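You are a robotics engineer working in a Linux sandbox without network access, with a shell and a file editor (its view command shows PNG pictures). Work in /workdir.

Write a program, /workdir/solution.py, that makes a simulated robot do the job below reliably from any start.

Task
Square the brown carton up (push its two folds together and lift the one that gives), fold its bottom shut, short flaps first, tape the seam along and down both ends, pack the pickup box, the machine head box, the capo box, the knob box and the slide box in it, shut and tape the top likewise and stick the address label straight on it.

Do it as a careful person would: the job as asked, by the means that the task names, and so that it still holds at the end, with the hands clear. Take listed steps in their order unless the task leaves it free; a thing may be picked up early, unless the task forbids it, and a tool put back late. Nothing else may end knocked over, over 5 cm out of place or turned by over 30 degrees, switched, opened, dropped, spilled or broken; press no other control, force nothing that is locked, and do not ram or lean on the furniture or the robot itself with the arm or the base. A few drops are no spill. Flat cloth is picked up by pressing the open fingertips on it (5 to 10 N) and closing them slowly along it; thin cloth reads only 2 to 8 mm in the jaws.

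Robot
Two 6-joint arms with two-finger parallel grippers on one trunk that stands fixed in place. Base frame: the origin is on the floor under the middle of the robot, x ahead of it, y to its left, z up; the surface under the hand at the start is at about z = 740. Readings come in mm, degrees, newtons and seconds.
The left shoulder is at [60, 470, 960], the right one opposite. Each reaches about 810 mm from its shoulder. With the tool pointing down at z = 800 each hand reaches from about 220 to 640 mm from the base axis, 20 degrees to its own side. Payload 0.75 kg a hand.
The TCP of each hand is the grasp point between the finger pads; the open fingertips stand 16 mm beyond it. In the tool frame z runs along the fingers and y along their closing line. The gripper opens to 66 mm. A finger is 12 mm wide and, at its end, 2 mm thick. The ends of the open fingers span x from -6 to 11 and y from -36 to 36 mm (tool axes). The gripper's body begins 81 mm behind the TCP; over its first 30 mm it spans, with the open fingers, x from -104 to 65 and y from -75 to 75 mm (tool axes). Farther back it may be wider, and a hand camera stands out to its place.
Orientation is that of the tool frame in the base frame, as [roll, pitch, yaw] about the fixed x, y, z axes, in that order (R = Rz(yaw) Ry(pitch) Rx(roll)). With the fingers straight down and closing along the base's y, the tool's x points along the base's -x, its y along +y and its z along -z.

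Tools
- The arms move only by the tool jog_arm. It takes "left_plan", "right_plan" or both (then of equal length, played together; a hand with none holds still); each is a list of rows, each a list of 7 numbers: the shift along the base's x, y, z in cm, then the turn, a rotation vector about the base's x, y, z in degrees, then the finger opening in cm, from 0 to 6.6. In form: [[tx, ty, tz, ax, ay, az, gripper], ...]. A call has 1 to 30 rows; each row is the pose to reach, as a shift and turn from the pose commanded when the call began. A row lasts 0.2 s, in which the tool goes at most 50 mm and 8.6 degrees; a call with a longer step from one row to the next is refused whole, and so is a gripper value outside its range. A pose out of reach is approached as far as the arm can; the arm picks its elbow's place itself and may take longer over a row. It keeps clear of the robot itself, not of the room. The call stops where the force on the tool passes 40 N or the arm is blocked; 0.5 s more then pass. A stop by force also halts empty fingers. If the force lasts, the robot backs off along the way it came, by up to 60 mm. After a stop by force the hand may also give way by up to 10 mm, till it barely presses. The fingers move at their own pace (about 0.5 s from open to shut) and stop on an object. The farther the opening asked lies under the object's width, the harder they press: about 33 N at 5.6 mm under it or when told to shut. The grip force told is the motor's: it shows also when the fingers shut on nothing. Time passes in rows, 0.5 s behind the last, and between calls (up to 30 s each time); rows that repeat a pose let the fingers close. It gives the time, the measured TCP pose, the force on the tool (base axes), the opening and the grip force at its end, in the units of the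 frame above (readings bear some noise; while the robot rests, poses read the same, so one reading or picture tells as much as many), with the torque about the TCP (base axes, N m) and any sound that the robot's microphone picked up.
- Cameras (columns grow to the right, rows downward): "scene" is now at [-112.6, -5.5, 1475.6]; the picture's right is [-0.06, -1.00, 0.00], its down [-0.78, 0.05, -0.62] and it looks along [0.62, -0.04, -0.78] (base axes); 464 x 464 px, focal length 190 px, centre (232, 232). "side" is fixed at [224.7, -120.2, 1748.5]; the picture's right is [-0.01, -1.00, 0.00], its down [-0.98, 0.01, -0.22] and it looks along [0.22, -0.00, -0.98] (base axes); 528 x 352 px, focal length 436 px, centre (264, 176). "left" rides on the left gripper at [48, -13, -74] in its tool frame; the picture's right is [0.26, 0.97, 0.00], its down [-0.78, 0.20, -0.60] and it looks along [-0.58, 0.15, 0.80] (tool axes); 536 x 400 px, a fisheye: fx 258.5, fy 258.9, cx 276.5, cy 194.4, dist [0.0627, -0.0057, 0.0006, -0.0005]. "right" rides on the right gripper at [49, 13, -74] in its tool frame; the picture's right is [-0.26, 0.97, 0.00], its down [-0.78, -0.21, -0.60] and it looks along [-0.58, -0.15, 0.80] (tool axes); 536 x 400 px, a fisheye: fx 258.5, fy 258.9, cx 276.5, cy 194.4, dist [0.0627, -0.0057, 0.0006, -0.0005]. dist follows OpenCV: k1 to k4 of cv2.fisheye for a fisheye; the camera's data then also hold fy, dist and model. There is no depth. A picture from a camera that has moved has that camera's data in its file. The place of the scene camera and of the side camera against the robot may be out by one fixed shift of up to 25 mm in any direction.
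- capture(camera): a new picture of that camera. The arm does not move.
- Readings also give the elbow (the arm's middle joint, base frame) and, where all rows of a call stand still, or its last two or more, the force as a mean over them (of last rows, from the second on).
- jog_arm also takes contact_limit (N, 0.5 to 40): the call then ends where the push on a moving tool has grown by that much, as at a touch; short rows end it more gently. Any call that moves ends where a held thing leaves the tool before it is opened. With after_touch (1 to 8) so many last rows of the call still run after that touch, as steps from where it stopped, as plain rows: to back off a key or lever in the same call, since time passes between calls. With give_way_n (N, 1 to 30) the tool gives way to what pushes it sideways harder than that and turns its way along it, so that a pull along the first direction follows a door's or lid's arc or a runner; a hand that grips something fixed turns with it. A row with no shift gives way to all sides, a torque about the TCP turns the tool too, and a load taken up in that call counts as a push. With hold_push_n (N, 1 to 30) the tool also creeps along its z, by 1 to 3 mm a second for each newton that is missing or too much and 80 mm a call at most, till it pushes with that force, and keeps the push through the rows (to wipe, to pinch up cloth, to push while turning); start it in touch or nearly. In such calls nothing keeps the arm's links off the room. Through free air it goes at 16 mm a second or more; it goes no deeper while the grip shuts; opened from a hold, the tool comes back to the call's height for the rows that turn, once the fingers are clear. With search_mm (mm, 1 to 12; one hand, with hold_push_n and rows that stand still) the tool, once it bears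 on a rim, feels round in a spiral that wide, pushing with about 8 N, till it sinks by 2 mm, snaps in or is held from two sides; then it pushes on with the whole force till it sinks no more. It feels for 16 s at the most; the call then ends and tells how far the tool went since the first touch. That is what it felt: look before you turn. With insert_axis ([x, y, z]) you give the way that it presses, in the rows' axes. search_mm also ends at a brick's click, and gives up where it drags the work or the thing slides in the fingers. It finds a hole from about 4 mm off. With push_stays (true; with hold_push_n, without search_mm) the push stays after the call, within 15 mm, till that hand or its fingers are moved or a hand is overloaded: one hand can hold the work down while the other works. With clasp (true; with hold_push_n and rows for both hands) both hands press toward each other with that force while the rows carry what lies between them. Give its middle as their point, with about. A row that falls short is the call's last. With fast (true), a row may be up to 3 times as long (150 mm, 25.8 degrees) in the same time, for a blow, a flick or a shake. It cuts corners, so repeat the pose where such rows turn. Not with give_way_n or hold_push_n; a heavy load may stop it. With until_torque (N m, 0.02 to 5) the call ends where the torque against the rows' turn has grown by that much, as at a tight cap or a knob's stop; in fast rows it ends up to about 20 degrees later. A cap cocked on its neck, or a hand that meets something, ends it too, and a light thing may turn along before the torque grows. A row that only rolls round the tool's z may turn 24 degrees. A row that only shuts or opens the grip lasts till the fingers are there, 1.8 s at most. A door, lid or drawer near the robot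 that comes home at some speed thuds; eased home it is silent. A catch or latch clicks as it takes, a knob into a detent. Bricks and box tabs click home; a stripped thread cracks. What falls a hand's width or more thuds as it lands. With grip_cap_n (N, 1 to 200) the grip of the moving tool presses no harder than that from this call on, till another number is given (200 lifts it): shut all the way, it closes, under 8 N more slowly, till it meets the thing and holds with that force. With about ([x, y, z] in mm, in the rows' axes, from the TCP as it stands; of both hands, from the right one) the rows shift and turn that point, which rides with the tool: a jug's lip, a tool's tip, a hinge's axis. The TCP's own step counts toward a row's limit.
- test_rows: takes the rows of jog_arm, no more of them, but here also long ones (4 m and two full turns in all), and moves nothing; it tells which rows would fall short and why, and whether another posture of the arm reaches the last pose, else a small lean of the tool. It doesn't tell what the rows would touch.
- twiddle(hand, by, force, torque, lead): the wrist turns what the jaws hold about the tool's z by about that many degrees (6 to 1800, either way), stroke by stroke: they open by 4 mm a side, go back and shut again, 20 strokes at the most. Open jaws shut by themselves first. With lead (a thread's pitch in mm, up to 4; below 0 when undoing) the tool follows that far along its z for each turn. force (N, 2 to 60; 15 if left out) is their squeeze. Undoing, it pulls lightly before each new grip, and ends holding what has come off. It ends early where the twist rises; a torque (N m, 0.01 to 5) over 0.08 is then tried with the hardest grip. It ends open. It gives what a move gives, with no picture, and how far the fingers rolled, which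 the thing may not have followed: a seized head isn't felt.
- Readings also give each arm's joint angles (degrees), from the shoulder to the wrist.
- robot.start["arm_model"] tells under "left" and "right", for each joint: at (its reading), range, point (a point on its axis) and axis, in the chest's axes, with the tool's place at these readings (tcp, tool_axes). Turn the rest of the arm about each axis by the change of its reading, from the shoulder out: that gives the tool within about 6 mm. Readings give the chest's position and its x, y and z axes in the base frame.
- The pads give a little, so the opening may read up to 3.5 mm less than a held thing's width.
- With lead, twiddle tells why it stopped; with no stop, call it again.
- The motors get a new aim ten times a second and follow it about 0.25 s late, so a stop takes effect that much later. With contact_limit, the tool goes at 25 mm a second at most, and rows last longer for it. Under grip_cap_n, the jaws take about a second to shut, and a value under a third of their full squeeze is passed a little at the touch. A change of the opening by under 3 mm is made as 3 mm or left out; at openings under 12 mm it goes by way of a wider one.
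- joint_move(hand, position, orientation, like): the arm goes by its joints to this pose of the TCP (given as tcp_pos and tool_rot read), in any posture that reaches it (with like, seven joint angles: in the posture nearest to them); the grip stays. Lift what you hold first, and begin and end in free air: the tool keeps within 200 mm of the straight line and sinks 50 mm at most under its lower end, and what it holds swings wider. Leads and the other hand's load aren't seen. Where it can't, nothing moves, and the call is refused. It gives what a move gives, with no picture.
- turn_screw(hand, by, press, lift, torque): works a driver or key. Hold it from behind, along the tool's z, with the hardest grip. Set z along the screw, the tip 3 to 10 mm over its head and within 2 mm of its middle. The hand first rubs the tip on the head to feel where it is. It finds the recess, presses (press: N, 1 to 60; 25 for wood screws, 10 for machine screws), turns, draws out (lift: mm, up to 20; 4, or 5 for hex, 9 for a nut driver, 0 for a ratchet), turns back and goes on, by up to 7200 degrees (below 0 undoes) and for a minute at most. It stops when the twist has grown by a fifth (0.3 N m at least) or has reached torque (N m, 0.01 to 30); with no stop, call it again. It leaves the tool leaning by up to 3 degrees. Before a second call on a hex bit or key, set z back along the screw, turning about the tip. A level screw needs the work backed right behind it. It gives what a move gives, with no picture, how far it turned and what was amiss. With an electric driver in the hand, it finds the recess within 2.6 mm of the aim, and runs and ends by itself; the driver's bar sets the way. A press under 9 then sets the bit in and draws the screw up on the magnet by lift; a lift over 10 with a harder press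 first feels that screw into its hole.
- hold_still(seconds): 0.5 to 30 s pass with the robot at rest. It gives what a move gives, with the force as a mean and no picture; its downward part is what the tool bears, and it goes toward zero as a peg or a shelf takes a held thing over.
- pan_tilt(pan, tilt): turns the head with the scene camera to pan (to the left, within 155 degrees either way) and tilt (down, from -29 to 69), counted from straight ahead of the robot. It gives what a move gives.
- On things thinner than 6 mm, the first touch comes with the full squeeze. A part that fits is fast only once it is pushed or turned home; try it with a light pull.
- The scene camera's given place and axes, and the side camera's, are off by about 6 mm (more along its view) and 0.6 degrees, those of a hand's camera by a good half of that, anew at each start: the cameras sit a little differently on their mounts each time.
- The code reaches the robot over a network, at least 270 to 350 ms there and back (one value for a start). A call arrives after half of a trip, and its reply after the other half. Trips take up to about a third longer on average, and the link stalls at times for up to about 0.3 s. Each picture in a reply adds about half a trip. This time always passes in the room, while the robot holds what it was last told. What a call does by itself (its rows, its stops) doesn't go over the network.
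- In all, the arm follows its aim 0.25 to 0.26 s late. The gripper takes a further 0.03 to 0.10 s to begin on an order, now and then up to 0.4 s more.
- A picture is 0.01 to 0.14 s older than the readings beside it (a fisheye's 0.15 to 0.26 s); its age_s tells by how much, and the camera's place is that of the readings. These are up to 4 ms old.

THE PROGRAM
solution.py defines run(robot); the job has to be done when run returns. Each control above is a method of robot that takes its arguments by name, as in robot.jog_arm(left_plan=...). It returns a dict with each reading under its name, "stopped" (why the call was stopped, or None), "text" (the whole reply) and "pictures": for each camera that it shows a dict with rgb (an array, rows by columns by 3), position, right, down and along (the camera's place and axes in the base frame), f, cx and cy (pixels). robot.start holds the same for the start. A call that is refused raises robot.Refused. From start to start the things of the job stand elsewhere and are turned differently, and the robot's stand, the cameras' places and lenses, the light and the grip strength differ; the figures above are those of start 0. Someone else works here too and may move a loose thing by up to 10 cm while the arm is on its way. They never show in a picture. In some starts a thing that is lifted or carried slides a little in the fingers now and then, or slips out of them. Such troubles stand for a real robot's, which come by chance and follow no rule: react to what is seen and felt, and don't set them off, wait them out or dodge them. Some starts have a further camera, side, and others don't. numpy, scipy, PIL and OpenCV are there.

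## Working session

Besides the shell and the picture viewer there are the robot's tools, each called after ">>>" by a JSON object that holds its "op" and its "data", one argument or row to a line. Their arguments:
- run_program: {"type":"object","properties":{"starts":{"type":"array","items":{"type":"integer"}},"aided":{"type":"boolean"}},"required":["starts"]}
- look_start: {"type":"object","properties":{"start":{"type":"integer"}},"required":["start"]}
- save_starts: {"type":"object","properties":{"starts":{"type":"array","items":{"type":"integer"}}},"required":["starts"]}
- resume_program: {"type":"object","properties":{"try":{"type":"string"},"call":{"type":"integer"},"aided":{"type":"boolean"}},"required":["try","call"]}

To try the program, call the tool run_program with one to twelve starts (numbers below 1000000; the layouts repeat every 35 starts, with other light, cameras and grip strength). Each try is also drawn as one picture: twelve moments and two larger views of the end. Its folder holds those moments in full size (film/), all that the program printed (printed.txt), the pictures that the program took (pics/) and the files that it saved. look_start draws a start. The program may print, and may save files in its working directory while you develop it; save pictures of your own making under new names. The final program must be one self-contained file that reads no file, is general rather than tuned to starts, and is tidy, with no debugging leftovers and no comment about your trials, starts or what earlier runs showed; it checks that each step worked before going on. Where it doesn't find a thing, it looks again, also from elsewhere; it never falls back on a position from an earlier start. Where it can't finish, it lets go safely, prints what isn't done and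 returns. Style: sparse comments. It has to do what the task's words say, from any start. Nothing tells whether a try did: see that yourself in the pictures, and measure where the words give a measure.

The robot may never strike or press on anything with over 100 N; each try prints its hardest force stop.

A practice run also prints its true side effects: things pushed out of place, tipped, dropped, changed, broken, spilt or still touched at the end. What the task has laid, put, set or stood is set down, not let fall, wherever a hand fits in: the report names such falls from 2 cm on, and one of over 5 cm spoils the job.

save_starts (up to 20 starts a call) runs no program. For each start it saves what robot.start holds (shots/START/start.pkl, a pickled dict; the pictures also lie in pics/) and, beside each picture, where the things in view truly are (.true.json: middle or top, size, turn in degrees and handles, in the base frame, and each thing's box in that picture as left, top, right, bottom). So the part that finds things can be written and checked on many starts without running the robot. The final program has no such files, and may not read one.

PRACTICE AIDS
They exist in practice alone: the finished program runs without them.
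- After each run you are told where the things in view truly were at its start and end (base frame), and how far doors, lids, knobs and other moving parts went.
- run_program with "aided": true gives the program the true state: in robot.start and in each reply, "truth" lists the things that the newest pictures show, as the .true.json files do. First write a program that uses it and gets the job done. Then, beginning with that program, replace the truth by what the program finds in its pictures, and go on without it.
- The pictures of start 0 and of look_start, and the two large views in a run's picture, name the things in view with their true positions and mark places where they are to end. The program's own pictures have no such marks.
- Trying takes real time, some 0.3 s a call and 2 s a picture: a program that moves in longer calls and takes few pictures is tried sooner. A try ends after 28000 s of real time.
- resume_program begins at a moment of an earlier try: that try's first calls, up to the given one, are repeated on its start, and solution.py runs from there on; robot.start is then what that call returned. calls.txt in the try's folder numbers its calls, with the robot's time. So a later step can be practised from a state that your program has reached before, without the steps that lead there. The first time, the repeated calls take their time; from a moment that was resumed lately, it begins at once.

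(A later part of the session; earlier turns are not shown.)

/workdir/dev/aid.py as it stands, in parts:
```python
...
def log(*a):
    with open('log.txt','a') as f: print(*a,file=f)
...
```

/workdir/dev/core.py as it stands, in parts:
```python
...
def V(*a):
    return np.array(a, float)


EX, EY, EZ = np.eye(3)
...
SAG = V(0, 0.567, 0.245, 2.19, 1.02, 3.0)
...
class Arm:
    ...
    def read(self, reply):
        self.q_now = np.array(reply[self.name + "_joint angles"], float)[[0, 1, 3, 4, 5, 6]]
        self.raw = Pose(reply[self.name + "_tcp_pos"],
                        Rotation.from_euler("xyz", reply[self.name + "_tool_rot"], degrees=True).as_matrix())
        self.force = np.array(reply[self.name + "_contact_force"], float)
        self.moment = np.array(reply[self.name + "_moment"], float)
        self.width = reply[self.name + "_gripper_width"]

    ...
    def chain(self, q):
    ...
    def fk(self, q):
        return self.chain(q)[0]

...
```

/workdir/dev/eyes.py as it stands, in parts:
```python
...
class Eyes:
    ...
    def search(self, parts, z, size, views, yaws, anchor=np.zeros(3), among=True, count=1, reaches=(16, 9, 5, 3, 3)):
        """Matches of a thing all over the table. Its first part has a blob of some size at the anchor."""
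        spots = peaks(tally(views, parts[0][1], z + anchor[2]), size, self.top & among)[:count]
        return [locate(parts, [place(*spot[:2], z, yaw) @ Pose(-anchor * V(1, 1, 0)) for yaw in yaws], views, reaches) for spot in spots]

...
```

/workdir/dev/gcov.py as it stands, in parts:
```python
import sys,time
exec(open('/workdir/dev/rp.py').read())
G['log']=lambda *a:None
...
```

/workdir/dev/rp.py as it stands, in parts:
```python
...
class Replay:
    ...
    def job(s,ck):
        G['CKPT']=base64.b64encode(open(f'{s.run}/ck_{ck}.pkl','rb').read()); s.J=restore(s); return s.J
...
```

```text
truly, at the start (base frame, mm): brown carton middle [372.0, -229.0, 742.0], turned -76.0 degrees; pickup box middle [419.0, 50.0, 759.0], turned -9.0 degrees; brown carton inside top [329.0, -240.0, 823.0], turned -76.0 degrees; machine head box middle [537.0, 5.0, 756.0], turned -174.0 degrees; capo box middle [321.0, 32.0, 753.0], turned -110.0 degrees; knob box middle [311.0, 187.0, 754.0], turned -112.0 degrees; slide box middle [544.0, -121.0, 756.0], turned 9.0 degrees; address label middle [528.0, 129.0, 815.0], turned -84.0 degrees; brown carton back bottom flap middle [323.0, -406.0, 751.0], turned to 0.0 degrees (shut 90.0, open 0.0); brown carton back wall middle [411.0, -384.0, 751.0], turned to 178.0 degrees (shut 90.0, open 0.0); brown carton front bottom flap middle [284.0, -251.0, 742.0], turned to 0.0 degrees (shut 90.0, open 0.0); brown carton left bottom flap middle [278.0, -211.0, 748.0], turned to 0.0 degrees (shut 90.0, open 0.0); brown carton left wall middle [363.0, -190.0, 748.0], turned to 2.0 degrees (shut 90.0, open 0.0); label feeder middle [554.0, 132.0, 777.0], turned -84.0 degrees; brown carton back top flap middle [500.0, -362.0, 751.0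], turned to 0.0 degrees (shut 90.0, open 0.0); brown carton front top flap middle [461.0, -207.0, 742.0], turned to 0.0 degrees (shut 90.0, open 0.0)
truly, at the end (base frame, mm): brown carton middle [449.0, -128.0, 792.0], turned -54.0 degrees; address label middle [355.0, -204.0, 845.0], turned -143.0 degrees; brown carton right top flap middle [431.0, -246.0, 839.0], turned to 90.0 degrees (shut 90.0, open 0.0); label feeder middle [554.0, 132.0, 777.0], turned -84.0 degrees; brown carton left top flap middle [338.0, -113.0, 839.0], turned to 90.0 degrees (shut 90.0, open 0.0); brown carton left wall middle [313.0, -81.0, 792.0], turned to 87.6 degrees (shut 90.0, open 0.0); brown carton back top flap middle [353.0, -206.0, 843.0], turned to 90.3 degrees (shut 90.0, open 0.0); red tape gun middle [453.0, -629.0, 769.0], turned 11.0 degrees; brown carton right wall middle [457.0, -278.0, 792.0], turned to 87.6 degrees (shut 90.0, open 0.0); brown carton front top flap middle [416.0, -152.0, 843.0], turned to 90.1 degrees (shut 90.0, open 0.0); brown carton back wall middle [321.0, -230.0, 792.0], turned to 92.4 degrees (shut 90.0, open 0.0)
truly, parts that move: brown carton back bottom flap turns from 90 (shut) to 0 (open) degrees: 0 at the start, -2.4 to 90.3 on the way, 90 at the end; brown carton back wall turns from 90 (shut) to 0 (open) degrees: 178 at the start, 88.8 to 178 on the way, 92.4 at the end; brown carton front bottom flap turns from 90 (shut) to 0 (open) degrees: 0 at the start, -3.3 to 90.4 on the way, 90 at the end; brown carton left bottom flap turns from 90 (shut) to 0 (open) degrees: 0 at the start, 0 to 93.1 on the way, 89.7 at the end; brown carton left wall turns from 90 (shut) to 0 (open) degrees: 2 at the start, 2 to 91.2 on the way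, 87.6 at the end; brown carton back top flap turns from 90 (shut) to 0 (open) degrees: 0 at the start, -37.9 to 90.6 on the way, 90.3 at the end; brown carton front top flap turns from 90 (shut) to 0 (open) degrees: 0 at the start, -40.7 to 90.3 on the way, 90.1 at the end; brown carton left top flap turns from 90 (shut) to 0 (open) degrees: 0 at the start, 0 to 92.5 on the way, 90 at the end

start 171: the program ran to its end; ended at 2185 s after 1170 calls; force stops 0; side effects: none; picture: runs/119_start171/film.png
truly, at the start (base frame, mm): pickup box middle [314.0, 103.0, 759.0], turned -41.0 degrees; brown carton inside top [477.0, -313.0, 823.0], turned -102.0 degrees; machine head box middle [438.0, -15.0, 756.0], turned 100.0 degrees; capo box middle [336.0, -45.0, 753.0], turned -26.0 degrees; knob box middle [347.0, -156.0, 754.0], turned -135.0 degrees; slide box middle [643.0, -151.0, 756.0], turned -94.0 degrees; address label middle [578.0, -27.0, 815.0], turned -71.0 degrees; brown carton front bottom flap middle [431.0, -304.0, 742.0], turned to 0.0 degrees (shut 90.0, open 0.0); brown carton back bottom flap middle [398.0, -460.0, 751.0], turned to 0.0 degrees (shut 90.0, open 0.0); brown carton left bottom flap middle [443.0, -265.0, 748.0], turned to 0.0 degrees (shut 90.0, open 0.0); label feeder middle [602.0, -18.0, 777.0], turned -71.0 degrees; brown carton back wall middle [488.0, -479.0, 751.0], turned to 178.0 degrees (shut 90.0, open 0.0); brown carton left wall middle [529.0, -283.0, 748.0], turned to 2.0 degrees (shut 90.0, open 0.0); brown carton front top flap middle [610.0, -341.0, 742.0], turned to 0.0 degrees (shut 90.0, open 0.0); brown carton left top flap middle [614.0, -301.0, 748.0], turned to 0.0 degrees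 (shut 90.0, open 0.0); brown carton back top flap middle [577.0, -498.0, 751.0], turned to 0.0 degrees (shut 90.0, open 0.0)
truly, at the end (base frame, mm): brown carton middle [454.0, -167.0, 792.0], turned -54.0 degrees; address label middle [353.0, -242.0, 845.0], turned -145.0 degrees; brown carton right top flap middle [436.0, -284.0, 839.0], turned to 89.8 degrees (shut 90.0, open 0.0); brown carton back top flap middle [358.0, -244.0, 843.0], turned to 90.1 degrees (shut 90.0, open 0.0); brown carton right wall middle [461.0, -316.0, 792.0], turned to 87.6 degrees (shut 90.0, open 0.0); brown carton back wall middle [325.0, -268.0, 792.0], turned to 92.4 degrees (shut 90.0, open 0.0); brown carton left top flap middle [343.0, -151.0, 839.0], turned to 89.8 degrees (shut 90.0, open 0.0); brown carton left wall middle [318.0, -119.0, 792.0], turned to 87.6 degrees (shut 90.0, open 0.0); brown carton front top flap middle [421.0, -191.0, 843.0], turned to 90.1 degrees (shut 90.0, open 0.0); red tape gun middle [419.0, -690.0, 769.0], turned 10.0 degrees; label feeder middle [602.0, -18.0, 777.0], turned -71.0 degrees
truly, parts that move: brown carton front bottom flap turns from 90 (shut) to 0 (open) degrees: 0 at the start, -3.2 to 90.3 on the way, 90 at the end; brown carton back bottom flap turns from 90 (shut) to 0 (open) degrees: 0 at the start, -3.7 to 90.3 on the way, 90 at the end; brown carton left bottom flap turns from 90 (shut) to 0 (open) degrees: 0 at the start, 0 to 99.4 on the way, 89.7 at the end; brown carton back wall turns from 90 (shut) to 0 (open) degrees: 178 at the start, 88.9 to 178 on the way, 92.4 at the end; brown carton left wall turns from 90 (shut) to 0 (open) degrees: 2 at the start, 2 to 91.1 on the way, 87.6 at the end; brown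 carton front top flap turns from 90 (shut) to 0 (open) degrees: 0 at the start, -39.8 to 90.3 on the way, 90.1 at the end; brown carton left top flap turns from 90 (shut) to 0 (open) degrees: 0 at the start, 0 to 93.3 on the way, 89.8 at the end; brown carton back top flap turns from 90 (shut) to 0 (open) degrees: 0 at the start, -42.8 to 90.4 on the way, 90.1 at the end
trying again: the left arm can't work at [461. -91. 829.]
trying again: a long flap isn't down

start 173: the program ran to its end; ended at 1989 s after 1113 calls; force stops 0; side effects: none; picture: runs/119_start173/film.png
truly, at the start (base frame, mm): brown carton middle [462.0, -90.0, 742.0], turned -89.0 degrees; pickup box middle [345.0, 211.0, 759.0], turned 19.0 degrees; brown carton inside top [418.0, -91.0, 823.0], turned -89.0 degrees; machine head box middle [479.0, 215.0, 756.0], turned 9.0 degrees; capo box middle [389.0, 91.0, 753.0], turned -53.0 degrees; knob box middle [513.0, 127.0, 754.0], turned -131.0 degrees; slide box middle [600.0, 93.0, 756.0], turned -94.0 degrees; address label middle [627.0, 212.0, 815.0], turned -79.0 degrees; brown carton left bottom flap middle [374.0, -52.0, 748.0], turned to 0.0 degrees (shut 90.0, open 0.0); brown carton front bottom flap middle [371.0, -93.0, 742.0], turned to 0.0 degrees (shut 90.0, open 0.0); brown carton left wall middle [461.0, -50.0, 748.0], turned to 2.0 degrees (shut 90.0, open 0.0); brown carton back bottom flap middle [375.0, -252.0, 751.0], turned to 0.0 degrees (shut 90.0, open 0.0); brown carton back wall middle [467.0, -250.0, 751.0], turned to 178.0 degrees (shut 90.0, open 0.0); brown carton left top flap middle [549.0, -48.0, 748.0], turned to 0.0 degrees (shut 90.0, open 0.0); brown carton front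 top flap middle [554.0, -88.0, 742.0], turned to 0.0 degrees (shut 90.0, open 0.0); label feeder middle [652.0, 217.0, 777.0], turned -79.0 degrees
truly, at the end (base frame, mm): brown carton middle [453.0, -117.0, 792.0], turned -54.0 degrees; address label middle [356.0, -194.0, 845.0], turned -143.0 degrees; brown carton left top flap middle [342.0, -102.0, 839.0], turned to 90.0 degrees (shut 90.0, open 0.0); red tape gun middle [472.0, -448.0, 769.0], turned 16.0 degrees; brown carton left wall middle [317.0, -70.0, 792.0], turned to 87.6 degrees (shut 90.0, open 0.0); brown carton right top flap middle [436.0, -235.0, 839.0], turned to 90.0 degrees (shut 90.0, open 0.0); brown carton back top flap middle [358.0, -195.0, 843.0], turned to 90.3 degrees (shut 90.0, open 0.0); brown carton front top flap middle [420.0, -141.0, 843.0], turned to 90.1 degrees (shut 90.0, open 0.0); brown carton right wall middle [461.0, -267.0, 792.0], turned to 87.6 degrees (shut 90.0, open 0.0); brown carton back wall middle [325.0, -219.0, 792.0], turned to 92.4 degrees (shut 90.0, open 0.0); label feeder middle [652.0, 217.0, 777.0], turned -79.0 degrees
truly, parts that move: brown carton left bottom flap turns from 90 (shut) to 0 (open) degrees: 0 at the start, 0 to 94.3 on the way, 89.7 at the end; brown carton front bottom flap turns from 90 (shut) to 0 (open) degrees: 0 at the start, -3.2 to 90.4 on the way, 90 at the end; brown carton left wall turns from 90 (shut) to 0 (open) degrees: 2 at the start, 2 to 91.9 on the way, 87.6 at the end; brown carton back bottom flap turns from 90 (shut) to 0 (open) degrees: 0 at the start, -3.9 to 90.3 on the way, 90 at the end; brown carton back wall turns from 90 (shut) to 0 (open) degrees: 178 at the start, 88.1 to 178 on the way,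 92.4 at the end; brown carton left top flap turns from 90 (shut) to 0 (open) degrees: 0 at the start, 0 to 90 on the way, 90 at the end; brown carton front top flap turns from 90 (shut) to 0 (open) degrees: 0 at the start, -43 to 90.3 on the way, 90.1 at the end; brown carton right bottom flap turns from 90 (shut) to 0 (open) degrees: -0 at the start, -0 to 92.9 on the way, 89.7 at the end
trying again: stopped in row 19 (right hand): the held thing left the tool; the commanded pose is now the measured one

start 174: the program ran to its end; ended at 2031 s after 1066 calls; force stops 0; side effects: none; picture: runs/119_start174/film.png
truly, at the start (base frame, mm): pickup box middle [421.0, 4.0, 759.0], turned 180.0 degrees; brown carton inside top [315.0, -180.0, 823.0], turned -90.0 degrees; machine head box middle [542.0, 6.0, 756.0], turned 168.0 degrees; capo box middle [365.0, 104.0, 753.0], turned -110.0 degrees; knob box middle [364.0, 224.0, 754.0], turned -41.0 degrees; slide box middle [536.0, -112.0, 756.0], turned -180.0 degrees; address label middle [470.0, 120.0, 815.0], turned -90.0 degrees; brown carton back wall middle [360.0, -340.0, 751.0], turned to 178.0 degrees (shut 90.0, open 0.0); brown carton back top flap middle [451.0, -340.0, 751.0], turned to 0.0 degrees (shut 90.0, open 0.0); brown carton back bottom flap middle [269.0, -340.0, 751.0], turned to 0.0 degrees (shut 90.0, open 0.0); brown carton left wall middle [360.0, -140.0, 748.0], turned to 2.0 degrees (shut 90.0, open 0.0); brown carton front top flap middle [451.0, -180.0, 742.0], turned to 0.0 degrees (shut 90.0, open 0.0); brown carton front bottom flap middle [269.0, -180.0, 742.0], turned to 0.0 degrees (shut 90.0, open 0.0); machine head middle [304.0, 688.0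, 765.0], turned 0.0 degrees; brown carton left top flap middle [447.0, -140.0, 748.0], turned to 0.0 degrees (shut 90.0, open 0.0); brown carton left bottom flap middle [273.0, -140.0, 748.0], turned to 0.0 degrees (shut 90.0, open 0.0)
truly, at the end (base frame, mm): brown carton middle [453.0, -116.0, 792.0], turned -53.0 degrees; address label middle [358.0, -194.0, 845.0], turned -143.0 degrees; label feeder middle [496.0, 120.0, 777.0], turned -90.0 degrees; brown carton left top flap middle [342.0, -102.0, 839.0], turned to 89.9 degrees (shut 90.0, open 0.0); red tape gun middle [388.0, -596.0, 769.0], turned 28.0 degrees; brown carton left wall middle [317.0, -71.0, 792.0], turned to 87.6 degrees (shut 90.0, open 0.0); brown carton right top flap middle [437.0, -234.0, 839.0], turned to 89.9 degrees (shut 90.0, open 0.0); brown carton front top flap middle [421.0, -141.0, 843.0], turned to 90.1 degrees (shut 90.0, open 0.0); brown carton back top flap middle [359.0, -195.0, 843.0], turned to 90.2 degrees (shut 90.0, open 0.0); brown carton right wall middle [463.0, -266.0, 792.0], turned to 87.6 degrees (shut 90.0, open 0.0); brown carton back wall middle [326.0, -220.0, 792.0], turned to 92.4 degrees (shut 90.0, open 0.0)
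truly, parts that move: brown carton back wall turns from 90 (shut) to 0 (open) degrees: 178 at the start, 88.8 to 178 on the way, 92.4 at the end; brown carton back top flap turns from 90 (shut) to 0 (open) degrees: 0 at the start, -37.4 to 90.3 on the way, 90.2 at the end; brown carton back bottom flap turns from 90 (shut) to 0 (open) degrees: 0 at the start, -2.8 to 90.3 on the way, 90 at the end; brown carton left wall turns from 90 (shut) to 0 (open) degrees: 2 at the start, 2 to 91.2 on the way, 87.6 at the end; brown carton front top flap turns from 90 (shut) to 0 (open) degrees: 0 at the start, -42.6 to 90.3 on the way, 90.1 at the end; brown carton front bottom flap turns from 90 (shut) to 0 (open) degrees: 0 at the start, -3.4 to 90.4 on the way, 90 at the end; brown carton left top flap turns from 90 (shut) to 0 (open) degrees: 0 at the start, 0 to 90 on the way, 89.9 at the end; brown carton left bottom flap turns from 90 (shut) to 0 (open) degrees: 0 at the start, 0 to 93.6 on the way, 89.7 at the end

start 175: the program ran to its end; ended at 1890 s after 1050 calls; force stops 0; side effects: none; picture: runs/119_start175/film.png
truly, at the start (base frame, mm): brown carton middle [449.0, -265.0, 742.0], turned -75.0 degrees; pickup box middle [290.0, 147.0, 759.0], turned 78.0 degrees; brown carton inside top [406.0, -277.0, 823.0], turned -75.0 degrees; machine head box middle [401.0, 160.0, 756.0], turned -11.0 degrees; capo box middle [385.0, 18.0, 753.0], turned -90.0 degrees; knob box middle [373.0, -95.0, 754.0], turned 180.0 degrees; slide box middle [607.0, -84.0, 756.0], turned -89.0 degrees; address label middle [538.0, 56.0, 815.0], turned -60.0 degrees; label feeder middle [560.0, 69.0, 777.0], turned -60.0 degrees; brown carton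 left bottom flap middle [354.0, -249.0, 748.0], turned to 0.0 degrees (shut 90.0, open 0.0); brown carton front bottom flap middle [361.0, -289.0, 742.0], turned to 0.0 degrees (shut 90.0, open 0.0); brown carton left wall middle [439.0, -227.0, 748.0], turned to 2.0 degrees (shut 90.0, open 0.0); brown carton back bottom flap middle [401.0, -443.0, 751.0], turned to 0.0 degrees (shut 90.0, open 0.0); brown carton back wall middle [490.0, -420.0, 751.0], turned to 178.0 degrees (shut 90.0, open 0.0); brown carton left top flap middle [523.0, -204.0, 748.0], turned to 0.0 degrees (shut 90.0, open 0.0); brown carton front top flap middle [537.0, -242.0, 742.0], turned to 0.0 degrees (shut 90.0, open 0.0)
truly, at the end (base frame, mm): brown carton middle [445.0, -121.0, 792.0], turned -54.0 degrees; address label middle [346.0, -201.0, 845.0], turned -144.0 degrees; brown carton left top flap middle [335.0, -106.0, 839.0], turned to 90.0 degrees (shut 90.0, open 0.0); brown carton right top flap middle [428.0, -238.0, 839.0], turned to 90.0 degrees (shut 90.0, open 0.0); brown carton left wall middle [309.0, -74.0, 792.0], turned to 87.6 degrees (shut 90.0, open 0.0); label feeder middle [560.0, 69.0, 777.0], turned -60.0 degrees; brown carton back top flap middle [350.0, -199.0, 843.0], turned to 90.2 degrees (shut 90.0, open 0.0); brown carton right wall middle [454.0, -270.0, 792.0], turned to 87.6 degrees (shut 90.0, open 0.0); brown carton front top flap middle [413.0, -145.0, 843.0], turned to 90.1 degrees (shut 90.0, open 0.0); brown carton back wall middle [317.0, -223.0, 792.0], turned to 92.4 degrees (shut 90.0, open 0.0); red tape gun middle [480.0, -657.0, 769.0], turned 5.0 degrees
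truly, parts that move: brown carton left bottom flap turns from 90 (shut) to 0 (open) degrees: 0 at the start, 0 to 90.5 on the way, 89.7 at the end; brown carton front bottom flap turns from 90 (shut) to 0 (open) degrees: 0 at the start, -3.5 to 90.3 on the way, 90 at the end; brown carton left wall turns from 90 (shut) to 0 (open) degrees: 2 at the start, 2 to 90.9 on the way, 87.6 at the end; brown carton back bottom flap turns from 90 (shut) to 0 (open) degrees: 0 at the start, -3.1 to 90.3 on the way, 90 at the end; brown carton back wall turns from 90 (shut) to 0 (open) degrees: 178 at the start, 89.1 to 178 on the way, 92.4 at the end; brown carton left top flap turns from 90 (shut) to 0 (open) degrees: 0 at the start, 0 to 90 on the way, 90 at the end; brown carton front top flap turns from 90 (shut) to 0 (open) degrees: 0 at the start, -40.6 to 90.3 on the way, 90.1 at the end; brown carton back top flap turns from 90 (shut) to 0 (open) degrees: 0 at the start, -37.6 to 90.3 on the way, 90.2 at the end

start 177: the program ran to its end; ended at 2584 s after 1466 calls; force stops 6, the hardest at 43 N; side effects: none; picture: runs/119_start177/film.png
truly, at the start (base frame, mm): brown carton middle [412.0, -52.0, 742.0], turned -85.0 degrees; pickup box middle [314.0, 264.0, 759.0], turned -20.0 degrees; brown carton inside top [368.0, -56.0, 823.0], turned -85.0 degrees; machine head box middle [439.0, 281.0, 756.0], turned 37.0 degrees; capo box middle [366.0, 119.0, 753.0], turned 6.0 degrees; knob box middle [666.0, 139.0, 754.0], turned -137.0 degrees; slide box middle [536.0, 142.0, 756.0], turned -150.0 degrees; address label middle [584.0, 273.0, 815.0], turned -98.0 degrees; brown carton left bottom flap middle [322.0, -19.0, 748.0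], turned to 0.0 degrees (shut 90.0, open 0.0); brown carton front bottom flap middle [321.0, -60.0, 742.0], turned to 0.0 degrees (shut 90.0, open 0.0); brown carton left wall middle [409.0, -12.0, 748.0], turned to 2.0 degrees (shut 90.0, open 0.0); brown carton back bottom flap middle [334.0, -219.0, 751.0], turned to 0.0 degrees (shut 90.0, open 0.0); brown carton left top flap middle [496.0, -5.0, 748.0], turned to 0.0 degrees (shut 90.0, open 0.0); brown carton back wall middle [425.0, -212.0, 751.0], turned to 178.0 degrees (shut 90.0, open 0.0); brown carton front top flap middle [503.0, -45.0, 742.0], turned to 0.0 degrees (shut 90.0, open 0.0); brown carton back top flap middle [516.0, -204.0, 751.0], turned to 0.0 degrees (shut 90.0, open 0.0)
truly, at the end (base frame, mm): brown carton middle [439.0, -121.0, 792.0], turned -54.0 degrees; address label middle [344.0, -194.0, 845.0], turned -144.0 degrees; red tape gun middle [416.0, -444.0, 769.0], turned 18.0 degrees; brown carton left top flap middle [328.0, -105.0, 839.0], turned to 89.9 degrees (shut 90.0, open 0.0); brown carton right top flap middle [420.0, -239.0, 839.0], turned to 89.9 degrees (shut 90.0, open 0.0); brown carton left wall middle [303.0, -73.0, 792.0], turned to 87.6 degrees (shut 90.0, open 0.0); brown carton back top flap middle [343.0, -198.0, 843.0], turned to 90.2 degrees (shut 90.0, open 0.0); brown carton right wall middle [445.0, -271.0, 792.0], turned to 87.6 degrees (shut 90.0, open 0.0); brown carton front top flap middle [406.0, -145.0, 843.0], turned to 90.0 degrees (shut 90.0, open 0.0); brown carton back wall middle [310.0, -222.0, 792.0], turned to 92.4 degrees (shut 90.0, open 0.0); label feeder middle [609.0, 269.0, 777.0], turned -98.0 degrees
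truly, parts that move: brown carton left bottom flap turns from 90 (shut) to 0 (open) degrees: 0 at the start, -0.3 to 96.3 on the way, 89.7 at the end; brown carton front bottom flap turns from 90 (shut) to 0 (open) degrees: 0 at the start, -5.3 to 90.3 on the way, 90 at the end; brown carton left wall turns from 90 (shut) to 0 (open) degrees: 2 at the start, 2 to 92.9 on the way, 87.6 at the end; brown carton back bottom flap turns from 90 (shut) to 0 (open) degrees: 0 at the start, -2.9 to 90.3 on the way, 90 at the end; brown carton left top flap turns from 90 (shut) to 0 (open) degrees: 0 at the start, -0.3 to 93.5 on the way, 89.9 at the end; brown carton back wall turns from 90 (shut) to 0 (open) degrees: 178 at the start, 87.1 to 178 on the way, 92.4 at the end; brown carton front top flap turns from 90 (shut) to 0 (open) degrees: 0 at the start, -39.3 to 90.3 on the way, 90 at the end; brown carton back top flap turns from 90 (shut) to 0 (open) degrees: 0 at the start, -38 to 90.3 on the way, 90.2 at the end
trying again: stopped in row 16 (right hand): the force on the tool passed its limit at 40 N (the readings are from after the stop); the commanded pose is now the measured one
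trying again: stopped in row 15 (right hand): the force on the tool passed its limit at 41 N (the readings are from after the stop); the commanded pose is now the measured one
trying again: the right arm can't work at [ 306. -288.  837.]
trying again: stopped in row 9 (left hand): the force on the tool passed its limit at 42 N (the readings are from after the stop); the commanded pose is now the measured one
trying again: stopped in row 16 (right hand): the force on the tool passed its limit at 41 N (the readings are from after the stop); the commanded pose is now the measured one
trying again: the right arm can't work at [ 300. -286.  837.]
trying again: stopped in row 9 (left hand): the force on the tool passed its limit at 43 N (the readings are from after the stop); the commanded pose is now the measured one
trying again: stopped in row 11 (right hand): the force on the tool passed its limit at 40 N (the readings are from after the stop); the commanded pose is now the measured one
```

```bash
cd /workdir && grep "^site" runs/119_start177/log.txt; awk '/===== 2/,/===== 3/' runs/119_start177/log.txt | /tmp/f 150 | grep -v "^TEXT\|begin approach left" | cut -c1-130 | head -90
```

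```text
site standing 17 [ 378. -182.  740.] -52 64
site lying 19 [ 452. -170.  740.] -66 54
site flat 85 [350. -10. 740.] -96 65
===== 2 square the carton up t 505.4 call 282
 see carton #286 242/0 [353.6 -11.7] -95 L skew 2(None) flaps [-0. 0. -0. 0.]([None, None, None, None])
 see carton #292 242/0 [353.6 -11.8] -95 L skew 2(None) flaps [-0. 0. -0. 0.]([None, None, None, None])
felt #298 l e[1.6 1.6 5.3] F[-10.5 -9.4 18.3] w0 | 
stop #300 l e[2.7 2. 7.6] F[-7.3 -4.7 13.7] w0 | 
begin approach right 56.5 [1] 3 [ -0.6 13.1 141. 71. 49.7 -144.5]
 see carton #305 190/0 [355.1 -17.7] -95 L skew 2(None) flaps [-0. 0. -0. 0.]([None, None, None, None])
begin approach right 47.5 [1] 3 [ -1.8 12.7 141.9 71. 49.7 -145.1]
felt #308 r e[1.1 1.3 4.6] F[ 9.9 -8.8 26.8] w66 | 
touch #309 l e[2.9 5.4 7.3] F[-6.5 -3.3 11.5] w0 r e[7.2 5.6 2.3] F[16.2 -1.9 10.3] w66 | 
STOP stopped in row 16 (right hand): the force on the tool passed its limit at 40 N (the readings are from after the stop); the co
MISHAP stopped in row 16 (right hand): the force on the tool passed its limit at 40 N (the readings are from after the stop); the 
RESYNC left True [-0.5 3.1 1.5]
RESYNC right True [-8.2 0.1 -6.8]
 see carton #320 243/1 [364.9 -5.7] -97 L skew 2(None) flaps [-0. 0. -0. 0.]([None, None, None, None])
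 see carton #328 241/1 [364.8 -5.7] -97 L skew 2(None) flaps [-0. 0. -0. 0.]([None, None, None, None])
felt #334 l e[-1.3 -0.7 5.4] F[-13. -15.1 21.2] w0 | 
stop #336 l e[-0.7 1.4 5.2] F[-12.5 -11.5 20.4] w0 | 
begin approach right 51.2 [1] 3 [ 1.3 12.3 142.5 74.9 47.8 -144.7]
 see carton #342 192/5 [365.1 -8.3] -97 L skew 2(None) flaps [-0. 0. -0. 0.]([None, None, None, None])
begin approach right 48.0 [1] 3 [ 0.7 12.2 142.8 74.7 47.9 -144.9]
felt #346 r e[-0.3 -1.8 4.8] F[10.8 -9.2 25. ] w66 | 
touch #347 l e[-1.4 4. 5.2] F[-11. -5.9 17.1] w0 r e[6.4 2.8 2.1] F[17.6 -2.6 16.2] w66 | 
STOP stopped in row 15 (right hand): the force on the tool passed its limit at 41 N (the readings are from after the stop); the co
MISHAP stopped in row 15 (right hand): the force on the tool passed its limit at 41 N (the readings are from after the stop); the 
RESYNC left True [0.2 0.8 5.4]
RESYNC right True [-8.5 -1.7 -8.7]
 see carton #358 254/1 [374.5 23.] -102 L skew 2(None) flaps [-0. 0. -0. 0.]([None, None, None, None])
 see carton #363 253/2 [374.3 22.9] -102 L skew 2(None) flaps [-0. 0. -0. 0.]([None, None, None, None])
felt #368 l e[0.5 0. 5.5] F[-11. -14.5 20.9] w0 | 
stop #370 l e[1.6 2.2 7.5] F[-5.9 -6.9 13.8] w0 | 
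begin approach right inf None 3 None
WHY q3-7
MISHAP the right arm can't work at [ 306. -288. 837.]
 see carton #376 255/3 [375. 14.7] -103 L skew 2(None) flaps [-0. 0. -0. 0.]([None, None, None, None])
begin drag left 1.1 [0] 144 [49.3 33. 85.2 -0.6 55.9 -3. ]
begin drag right 1.8 [0] 144 [ 47.5 16.6 113. 1. 43.4 1.5]
drag1 #384 l e[ 0.6 -0.6 4.7] F[-4. -3. 13.9] w39 r e[ 0.7 -0.9 2.2] F[ 5.1 -3.6 18.4] w40 | 
drag2 #385 l e[0.1 1.7 5.1] F[ 0.9 3. -0.1] w40 r e[-2.4 1.5 2.7] F[-4.7 2. -0.7] w40 | 
 see carton #392 235/2 [347.8 -10.5] -95 L skew 2(None) flaps [-0. 0. -0. 0.]([None, None, None, None])
 see carton #397 238/0 [347.9 -10.5] -95 L skew 2(None) flaps [-0. 0. -0. 0.]([None, None, None, None])
felt #401 l e[0.8 2.3 5.4] F[-10.1 -10.3 16.7] w0 | 
stop #403 l e[2.1 2. 5.2] F[-14.6 -9.3 18.6] w0 | 
begin approach right 47.2 [1] 3 [ -0.3 12.6 142. 71.5 49.5 -145.1]
 see carton #411 186/2 [347.8 -15.6] -95 L skew 2(None) flaps [-0. 0. -0. 0.]([None, None, None, None])
begin approach right 44.1 [1] 3 [ -1.4 12.6 142. 70.6 49.9 -145.3]
felt #417 r e[-0.5 -1.1 4.6] F[ 9.3 -9.4 26.8] w66 | 
touch #418 l e[1.3 4.2 5.1] F[-12.2 -5.2 18.5] w0 r e[6.3 4.9 3.3] F[19.9 -3. 17.5] w66 | 
STOP stopped in row 9 (left hand): the force on the tool passed its limit at 42 N (the readings are from after the stop); the comm
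MISHAP stopped in row 9 (left hand): the force on the tool passed its limit at 42 N (the readings are from after the stop); the co
RESYNC left True [-2.1 1.9 6. ]
RESYNC right True [-6. -1.4 -6. ]
 see carton #429 230/1 [350. 16.4] -100 L skew 2(None) flaps [-0. 0. -0. 0.]([None, None, None, None])
 see carton #434 233/1 [349.8 16.4] -100 L skew 2(None) flaps [-0. 0. 0. 0.]([None, None, None, None])
felt #438 l e[-0.5 2.5 5.5] F[ -8.6 -12.9 15.6] w0 | 
stop #440 l e[2. 4.8 7.7] F[-6.4 -5.7 16.1] w0 | 
begin approach right 45.3 [0] 3 [ 5.6 11.5 149.7 -90.5 -45.8 25.3]
 see carton #449 193/2 [351.9 9.6] -101 L skew 2(None) flaps [-0. 0. 0. 0.]([None, None, None, None])
begin approach right 44.4 [0] 3 [ 4.3 10.9 151.2 -90. -45.8 24.2]
felt #452 r e[ 0.7 -0.8 4.8] F[15.3 -5.9 26.4] w66 | 
touch #453 l e[1.6 8.8 7.1] F[-8.1 -3.3 15.3] w0 r e[5.8 1.3 0.6] F[18.5 -2.6 8.5] w66 | 
STOP stopped in row 16 (right hand): the force on the tool passed its limit at 41 N (the readings are from after the stop); the co
MISHAP stopped in row 16 (right hand): the force on the tool passed its limit at 41 N (the readings are from after the stop); the 
RESYNC left True [-3.6 0.4 4. ]
 see carton #465 245/0 [363.7 25.9] -102 L skew 2(None) flaps [-0. 0. 0. 0.]([None, None, None, None])
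 see carton #470 244/1 [363.3 25.9] -101 L skew 2(None) flaps [-0. 0. 0. 0.]([None, None, None, None])
felt #475 l e[-0.3 0.9 5.3] F[ -8.8 -15.2 18.3] w0 | 
stop #477 l e[1.7 2.8 7.3] F[-4.8 -7.2 13.7] w0 | 
begin approach right inf None 3 None
WHY q3-7
MISHAP the right arm can't work at [ 300. -286. 837.]
 see carton #483 246/3 [364.5 19.6] -102 L skew 3(None) flaps [-0. 0. -0. 0.]([None, None, None, None])
begin drag left 1.1 [0] 144 [49.9 31.1 88.6 -0.6 54.3 -2.7]
begin drag right 1.8 [0] 144 [ 48.8 16.3 113.4 0.9 43.2 2.3]
drag1 #491 l e[ 0.6 -0.2 5.5] F[-3.1 -3.4 12.1] w39 r e[ 1. -1.8 2. ] F[ 7.4 -4. 21.4] w40 | 
drag2 #492 l e[-2. 4.3 4.7] F[-6. -2.5 5.6] w39 r e[-2.5 -0.1 2.6] F[-4.4 1.9 -0.4] w40 | 
 see carton #499 234/3 [350.3 -12.] -96 L skew 2(None) flaps [-0. 0. 0. 0.]([None, None, None, None])
 see carton #505 236/1 [350. -12.] -96 L skew 2(None) flaps [-0. 0. 0. 0.]([None, None, None, None])
felt #509 l e[-0.5 3.5 5.3] F[-12.6 -11.1 18.9] w0 | 
stop #511 l e[0.4 3.9 5.2] F[-12.2 -7.7 15.9] w0 | 
begin approach right 36.5 [1] 3 [ -0.4 11.7 143.8 -106.8 -46.8 34. ]
 see carton #522 184/1 [349.7 -16.] -96 L skew 2(None) flaps [-0. 0. 0. 0.]([None, None, None, None])
begin approach right 33.6 [1] 3 [ -1.4 11.8 143.6 -107.7 -47.2 33.9]
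felt #528 r e[0.1 0.8 4.4] F[ 9.8 -7.3 25.6] w66 | 
touch #529 l e[0.4 5.5 5.2] F[-12.5 -4.8 18.5] w0 r e[7. 7.3 3.5] F[19.4 -2.9 14.5] w66 | 
STOP stopped in row 9 (left hand): the force on the tool passed its limit at 43 N (the readings are from after the stop); the comm
MISHAP stopped in row 9 (left hand): the force on the tool passed its limit at 43 N (the readings are from after the stop); the co
RESYNC left True [-1. 1.7 3.7]
 see carton #541 249/1 [363.1 12.3] -94 L skew 2(None) flaps [-0. 0. 0. 0.]([None, None, None, None])
 see carton #546 243/1 [363.1 12.2] -94 L skew 2(None) flaps [-0. 0. 0. 0.]([None, None, None, None])
```

```bash
cd /workdir && for s in 164 168 154; do echo "== $s"; grep -E -B8 -A3 "^STOP.*(force|out of reach)" runs/119_start$s/log.txt | /tmp/f 150 | grep -v "^TEXT" | cut -c1-140 | head -28; done; for s in 151 171; do echo "== $s"; grep -E -B6 -A3 "^MISHAP" runs/119_start$s/log.txt | /tmp/f 150 | grep -v "^TEXT" | cut -c1-140 | head -24; done
```

```text
== 164
felt #259 l e[ 1.5 -0.6 2.3] F[-4.2 -7.5 4.4] w0 | 
stop #261 l e[1.1 1.2 4.5] F[-4. -7. 6.9] w0 | 
begin approach right 24.1 [1] 3 [ -23.2 7.6 151. -115.3 -54.6 25.9]
 see carton #268 174/4 [ 377.5 -112.5] -106 L skew 2(None) flaps [-0. -0. 0. 0.]([None, None, None, None])
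begin approach right 21.4 [1] 3 [ -25. 7. 152. -115.6 -54.7 25.2]
felt #271 r e[-0.4 -0.5 3.1] F[ 6.6 -5.1 27.1] w66 | 
STOP stopped in row 4 (right hand): the force on the tool passed its limit at 56 N (the readings are from after the stop); the commanded pos
MISHAP stopped in row 4 (right hand): the force on the tool passed its limit at 56 N (the readings are from after the stop); the commanded p
RESYNC left True [1.2 1.3 7.2]
--
down #849 r e[-1.3 1.4 -1.2] F[0. 0. 2.9] w39 | 
relocate slide box left [237.1 268.5 756. ] [300. 10. 756.] 0.0
begin pick left 16.0 [0] 1 [ 56.3 -2.9 137.5 -13.9 47. -73.7]
STOP out of reach ["left hand out of reach, approached as far as the arm can: row 1 (row 1: the arm would meet the robot's body; short by 4.
MISHAP out of reach
relocate slide box left [238.6 267.7 756. ] [300. 10. 756.] 90.0
== 168
begin approach right 35.0 [1] 3 [ -48.2 17.3 133. -138.3 -65.5 28.1]
 see carton #239 138/2 [ 355. -246.1] -103 L skew 2(None) flaps [-0. -0. 0. -0.]([None, None, None, None])
begin approach right 23.3 [1] 3 [ -49.8 17.5 132.6 -139. -65.9 27.8]
felt #243 r e[-1.4 0. 4. ] F[-0.2 -5.9 17.2] w66 | 
touch #244 l e[1.2 5.2 6.1] F[-6. -2.3 7.7] w0 r e[5.9 4. 2.6] F[10.7 1.9 1.2] w66 | 
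lifted #246 l e[-8.9 15.6 4. ] F[-7.4 0.6 5.5] w0 r e[ 3.5 -0.7 -0.5] F[7.7 0.9 0.6] w66 | 
STOP stopped in row 14 (right hand): the force on the tool passed its limit at 43 N (the readings are from after the stop); the commanded po
MISHAP stopped in row 14 (right hand): the force on the tool passed its limit at 43 N (the readings are from after the stop); the commanded 
RESYNC left True [ -4.3 0.2 -18.5]
--
 see carton #303 113/3 [ 344.7 -234.1] -100 L skew 34(None) flaps [-0. -0. 0. -0.]([None, None, None, None])
begin approach right 0.0 [0] 6 [ -47. 7.6 130.5 -136. -84. 124.5]
arc #307 l e[-4.4 5.9 7. ] F[-4.9 1.1 -3.8] w0 r e[1. 3.7 7.2] F[ 8.4 -3.4 9.3] w46 | 
cradled #309 l e[-5.6 7. 6.6] F[-5.6 1. -4.6] w0 r e[-3.2 4.3 11.8] F[ 6.9 -7.4 27.3] w47 | 
begin approach left 12.9 [4] 9 [ 73.1 22.5 116.9 -137.7 31.6 147.1]
 see carton #320 139/4 [ 347.8 -235.2] -100 L skew 91(None) flaps [-1. 1. -0. 0.]([None, None, None, None])
begin approach left 6.9 [7] 9 [ 71.9 21.6 114.7 -130.8 25.3 139.2]
firm #323 r e[-7.5 5.5 16.6] F[-0.2 -6.6 32.9] w48 | 
STOP stopped in row 29 (right hand): the force on the tool passed its limit at 44 N (the readings are from after the stop); the commanded po
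creased #324 l e[-0.1 0.4 0.3] F[3.2 1. 0.3] w0 r e[ 0.1 0.2 -0. ] F[ 4.6 -2.9 6.6] w46 | 
RESYNC left False [3.2 0.6 9.9]
== 154
gripped pickup box #355 l e[ 0.4 -0.4 -0.7] F[0.3 0.6 8.2] w52 | 
begin set_down left 1.7 [0] 1 [ 32.2 4. 129.9 0.5 46. 1.2]
over #364 l e[0.6 1.2 1.3] F[ 1.9 4. 16.4] w52 | 
STOP stopped in row 5 (left hand): the force on the tool passed its limit at 44 N (the readings are from after the stop); the commanded pose
CARRY stopped in row 5 (left hand): the force on the tool passed its limit at 44 N (the readings are from after the stop); the commanded pos
begin set_down left 1.7 [0] 1 [ 35.1 16.4 111.3 0.5 52.2 -101.8]
RESYNC left True [ 5.7 -3.9 7.8]
== 151
== 171
begin approach left inf None 30 None
WHY q1-7 feeder-8 follow5/12 follow3/12 far
MISHAP the left arm can't work at [461. -91. 829.]
 see carton #300 273/3 [ 409. -240.6] -112 L skew 2(None) flaps [-0. 0. 0. 0.]([None, None, None, None])
--
begin fold_short left 2.1 [2] 12 [ 89.5 34.8 63.1 -45.5 43.5 60.2]
 see carton #426 98/4 [ 384.6 -184.7 922. ] -48 S skew 87(None) flaps [90. 89. -0. -2.]([None, None, None, None])
begin fold_long left 0.6 [5] 12 [ 87.7 34.4 63.4 -39.9 38.7 51.3]
near flap #429 l e[ -5.6 -36.1 49.3] F[ -4.9 -12.4 21.5] w66 r e[7.9 4.8 4.7] F[2. 9.2 4.7] w63 | 
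 see carton #434 119/5 [ 417.2 -162.8 922. ] -67 S skew 87(None) flaps [87. 90. 10. -2.]([None, None, None, None])
MISHAP a long flap isn't down
```

```bash
cd /workdir && grep -n "^SAG\|^STICTION\|^Q_LOW\|^Q_HIGH" dev/*.py; cat > /tmp/cp.py <<'E'
exec(open('/workdir/dev/rp.py').read())
import re
R=Replay('119_start177'); J=R.job(2)
def give(arm,q,d,e=None):
    tool,elbow,wrist,spin=arm.chain(q)
    piv=np.array([arm.shoulder,arm.shoulder,elbow,wrist,wrist,wrist])
    Jm=np.cross(spin,tool@V(0,0,16)-piv)
    return ((Jm@d)*(Jm@(d if e is None else e)))@np.radians(SAG)/9810
rows=[]
for r in sorted(glob.glob('/workdir/runs/11[1589]_start*')):
    L=[re.sub(r'\s+',' ',l).replace('[ ','[') for l in open(r+'/log.txt').read().split('\n')]
    k=0
    for i,l in enumerate(L):
        if l.startswith('felt') and ' r e[' in l:
            k+=1
            if k>2: continue
            qs=[np.array([x for x in L[:i] if x.startswith('begin approach '+s)][-1].split('[')[-1].strip('] ').split(),float) for s in ('left','right')]
            d=J.right.fk(qs[1]).R[:,2]*V(1,1,0); d/=np.linalg.norm(d)
            nxt=[x for x in L[i+1:i+8] if not x.startswith('TEXT')]
            res=next((x[:38] for x in nxt[:4] if x.startswith('STOP')),'ok'); 
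            li=[x for x in nxt if x.startswith('lifted')]
            fs=re.findall(r'F\[(.*?) ?\]',li[0]) if li else ''
            fl=[x for x in L[i-9:i] if x.startswith('stop')]
            rows.append((give(J.left,qs[0],d)+give(J.right,qs[1],d),r[14:].replace('_start',' '),k,'L %.2f R %.2f Lz %.2f Rz %.2f Rxz %.2f'%(give(J.left,qs[0],d),give(J.right,qs[1],d),give(J.left,qs[0],EZ),give(J.right,qs[1],EZ),give(J.right,qs[1],d,EZ)),nxt[0][:5],res[12:],'Fz',re.search(r'F\[(.*?) ?\]',l).group(1).split()[2],re.search(r'F\[(.*?) ?\]',fl[-1]).group(1).split()[2] if fl else ''))
for r in sorted(rows): print('%.2f'%r[0],*r[1:])
E
python3 /tmp/cp.py | cut -c1-130
```

```text
dev/base.py:109:Q_LOW, Q_HIGH = V(-173, -102, 26, -172, -102, -171), V(173, 68, 175, 172, 123, 171)
dev/base.py:110:SAG = V(0, 0.567, 0.245, 2.19, 1.02, 3.0)
dev/base.py:111:STICTION = V(0.19, 0.45, 0.32, 0.15, 0.26, 0.3)
dev/core.py:147:Q_LOW, Q_HIGH = V(-173, -102, 26, -172, -102, -171), V(173, 71, 175, 172, 123, 171)
dev/core.py:148:SAG = V(0, 0.567, 0.245, 2.19, 1.02, 3.0)
dev/core.py:149:STICTION = V(0.19, 0.45, 0.32, 0.15, 0.26, 0.3)
0.10 115 126 1 L 0.05 R 0.05 Lz 0.32 Rz 0.17 Rxz 0.05 touch  Fz 24.9 9.8
0.10 118 142 1 L 0.05 R 0.05 Lz 0.30 Rz 0.16 Rxz 0.07 STOP   in row 9 (right hand): th Fz 26.5 7.3
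0.10 118 142 2 L 0.05 R 0.05 Lz 0.28 Rz 0.17 Rxz 0.07 STOP   in row 9 (right hand): th Fz 26. 11.
0.10 111 109 1 L 0.05 R 0.05 Lz 0.41 Rz 0.16 Rxz 0.04 touch  Fz 24.1 9.2
0.10 115 128 1 L 0.05 R 0.05 Lz 0.36 Rz 0.16 Rxz 0.04 touch  Fz 25.1 11.1
0.11 119 154 1 L 0.06 R 0.05 Lz 0.28 Rz 0.17 Rxz 0.05 touch  Fz 29.4 11.8
0.11 111 119 1 L 0.06 R 0.05 Lz 0.30 Rz 0.16 Rxz 0.05 touch  Fz 27.2 10.7
0.11 111 119 2 L 0.06 R 0.05 Lz 0.29 Rz 0.17 Rxz 0.06 STOP   in row 10 (right hand): t Fz 28.5 13.2
0.11 115 121 1 L 0.05 R 0.07 Lz 0.50 Rz 0.10 Rxz 0.03 touch  Fz 24. 7.5
0.11 111 113 1 L 0.06 R 0.05 Lz 0.32 Rz 0.21 Rxz 0.05 touch  Fz 21.8 11.2
0.11 115 120 1 L 0.05 R 0.06 Lz 0.39 Rz 0.16 Rxz 0.04 touch  Fz 25.5 8.1
0.11 111 114 1 L 0.05 R 0.06 Lz 0.48 Rz 0.16 Rxz 0.03 touch  Fz 14.8 7.5
0.12 111 112 1 L 0.06 R 0.06 Lz 0.47 Rz 0.18 Rxz 0.03 touch  Fz 22.5 10.4
0.12 119 174 1 L 0.05 R 0.07 Lz 0.45 Rz 0.08 Rxz 0.03 touch  Fz 33.4 8.4
0.12 118 139 2 L 0.05 R 0.07 Lz 0.46 Rz 0.08 Rxz 0.03 touch  Fz 15.8 9.3
0.12 119 177 1 L 0.07 R 0.04 Lz 0.24 Rz 0.13 Rxz 0.05 touch  in row 16 (right hand): t Fz 26.8 13.7
0.12 119 175 1 L 0.05 R 0.07 Lz 0.48 Rz 0.15 Rxz 0.03 touch  Fz 22.3 5.3
0.12 118 140 1 L 0.05 R 0.07 Lz 0.48 Rz 0.14 Rxz 0.03 touch  Fz 19.2 6.6
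0.12 111 118 1 L 0.06 R 0.06 Lz 0.44 Rz 0.17 Rxz 0.04 touch  Fz 19.6 6.5
0.12 118 139 1 L 0.05 R 0.07 Lz 0.47 Rz 0.08 Rxz 0.03 touch  Fz 2.8 8.6
0.12 111 105 1 L 0.06 R 0.06 Lz 0.46 Rz 0.14 Rxz 0.03 touch  Fz 25.5 6.6
0.12 115 123 1 L 0.06 R 0.06 Lz 0.37 Rz 0.12 Rxz 0.03 touch  Fz 27.2 5.3
0.12 119 177 2 L 0.08 R 0.04 Lz 0.25 Rz 0.13 Rxz 0.05 touch  in row 15 (right hand): t Fz 25. 20.4
0.12 115 129 1 L 0.08 R 0.05 Lz 0.37 Rz 0.10 Rxz 0.04 touch  Fz 28. 12.
0.13 119 164 1 L 0.08 R 0.04 Lz 0.39 Rz 0.09 Rxz 0.04 STOP   in row 4 (right hand): th Fz 27.1 6.9
0.13 118 137 1 L 0.07 R 0.06 Lz 0.31 Rz 0.21 Rxz 0.04 touch  Fz 18.4 8.6
0.13 119 169 1 L 0.06 R 0.07 Lz 0.37 Rz 0.17 Rxz 0.03 touch  Fz 23.2 6.
0.13 119 164 2 L 0.08 R 0.04 Lz 0.40 Rz 0.08 Rxz 0.04 touch  Fz 25.3 8.3
0.13 119 168 2 L 0.05 R 0.08 Lz 0.49 Rz 0.10 Rxz 0.03 touch  Fz 17.6 6.3
0.13 119 168 1 L 0.05 R 0.08 Lz 0.50 Rz 0.10 Rxz 0.03 touch  in row 14 (right hand): t Fz 17.2 6.4
0.13 118 132 1 L 0.08 R 0.05 Lz 0.30 Rz 0.19 Rxz 0.04 touch  Fz 21. 14.2
0.13 118 143 1 L 0.06 R 0.07 Lz 0.50 Rz 0.17 Rxz 0.02 touch  Fz 20. 4.8
0.13 111 117 1 L 0.07 R 0.06 Lz 0.28 Rz 0.19 Rxz 0.05 touch  Fz 14.3 11.2
0.13 119 171 1 L 0.06 R 0.08 Lz 0.53 Rz 0.11 Rxz 0.03 touch  Fz 24.6 6.5
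0.13 118 134 1 L 0.06 R 0.07 Lz 0.37 Rz 0.18 Rxz 0.03 touch  Fz 20.6 10.6
0.13 115 125 1 L 0.07 R 0.06 Lz 0.36 Rz 0.21 Rxz 0.05 touch  Fz 19.4 8.2
0.14 118 136 1 L 0.06 R 0.07 Lz 0.57 Rz 0.09 Rxz 0.03 touch  Fz 23.7 7.3
0.14 115 127 1 L 0.07 R 0.07 Lz 0.38 Rz 0.19 Rxz 0.03 touch  Fz 20.5 10.1
0.14 118 138 1 L 0.08 R 0.05 Lz 0.31 Rz 0.17 Rxz 0.07 STOP   in row 8 (right hand): th Fz 25.8 10.
0.14 118 138 2 L 0.08 R 0.05 Lz 0.31 Rz 0.17 Rxz 0.07 STOP   in row 10 (right hand): t Fz 23.5 8.
0.14 111 115 1 L 0.06 R 0.08 Lz 0.51 Rz 0.25 Rxz 0.02 touch  Fz 17.2 4.1
0.14 111 103 2 L 0.09 R 0.06 Lz 0.32 Rz 0.16 Rxz 0.07 STOP   in row 10 (right hand): t Fz 28.1 11.5
0.14 119 145 1 L 0.07 R 0.08 Lz 0.50 Rz 0.18 Rxz 0.02 touch  Fz 20.9 8.4
0.14 111 103 1 L 0.09 R 0.06 Lz 0.32 Rz 0.17 Rxz 0.07 STOP   in row 10 (right hand): t Fz 27.8 8.3
0.15 119 173 1 L 0.09 R 0.06 Lz 0.32 Rz 0.16 Rxz 0.08 touch  Fz 30.8 6.4
0.15 118 141 1 L 0.09 R 0.06 Lz 0.40 Rz 0.18 Rxz 0.03 touch  Fz 21.1 8.6
0.15 115 130 1 L 0.07 R 0.08 Lz 0.34 Rz 0.19 Rxz 0.03 touch  Fz 22.5 12.
0.15 111 111 1 L 0.07 R 0.08 Lz 0.50 Rz 0.27 Rxz 0.02 touch  Fz 10.5 5.
0.15 115 124 1 L 0.10 R 0.05 Lz 0.35 Rz 0.19 Rxz 0.04 touch  Fz 20. 5.2
0.15 115 122 1 L 0.07 R 0.08 Lz 0.51 Rz 0.17 Rxz 0.02 touch  Fz 15.3 6.
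0.15 119 151 1 L 0.08 R 0.07 Lz 0.41 Rz 0.14 Rxz 0.03 touch  Fz 25.2 4.4
0.16 118 133 1 L 0.09 R 0.07 Lz 0.49 Rz 0.10 Rxz 0.03 touch  Fz 19.6 5.5
0.17 119 166 1 L 0.08 R 0.10 Lz 0.57 Rz 0.13 Rxz 0.01 touch  Fz 23.7 6.
0.18 111 116 1 L 0.10 R 0.08 Lz 0.44 Rz 0.15 Rxz 0.02 touch  Fz 25.1 6.8
0.18 115 131 1 L 0.08 R 0.10 Lz 0.56 Rz 0.16 Rxz 0.01 touch  Fz 21.6 3.9
0.18 118 135 1 L 0.10 R 0.08 Lz 0.50 Rz 0.17 Rxz 0.02 touch  Fz 16.2 5.3
```

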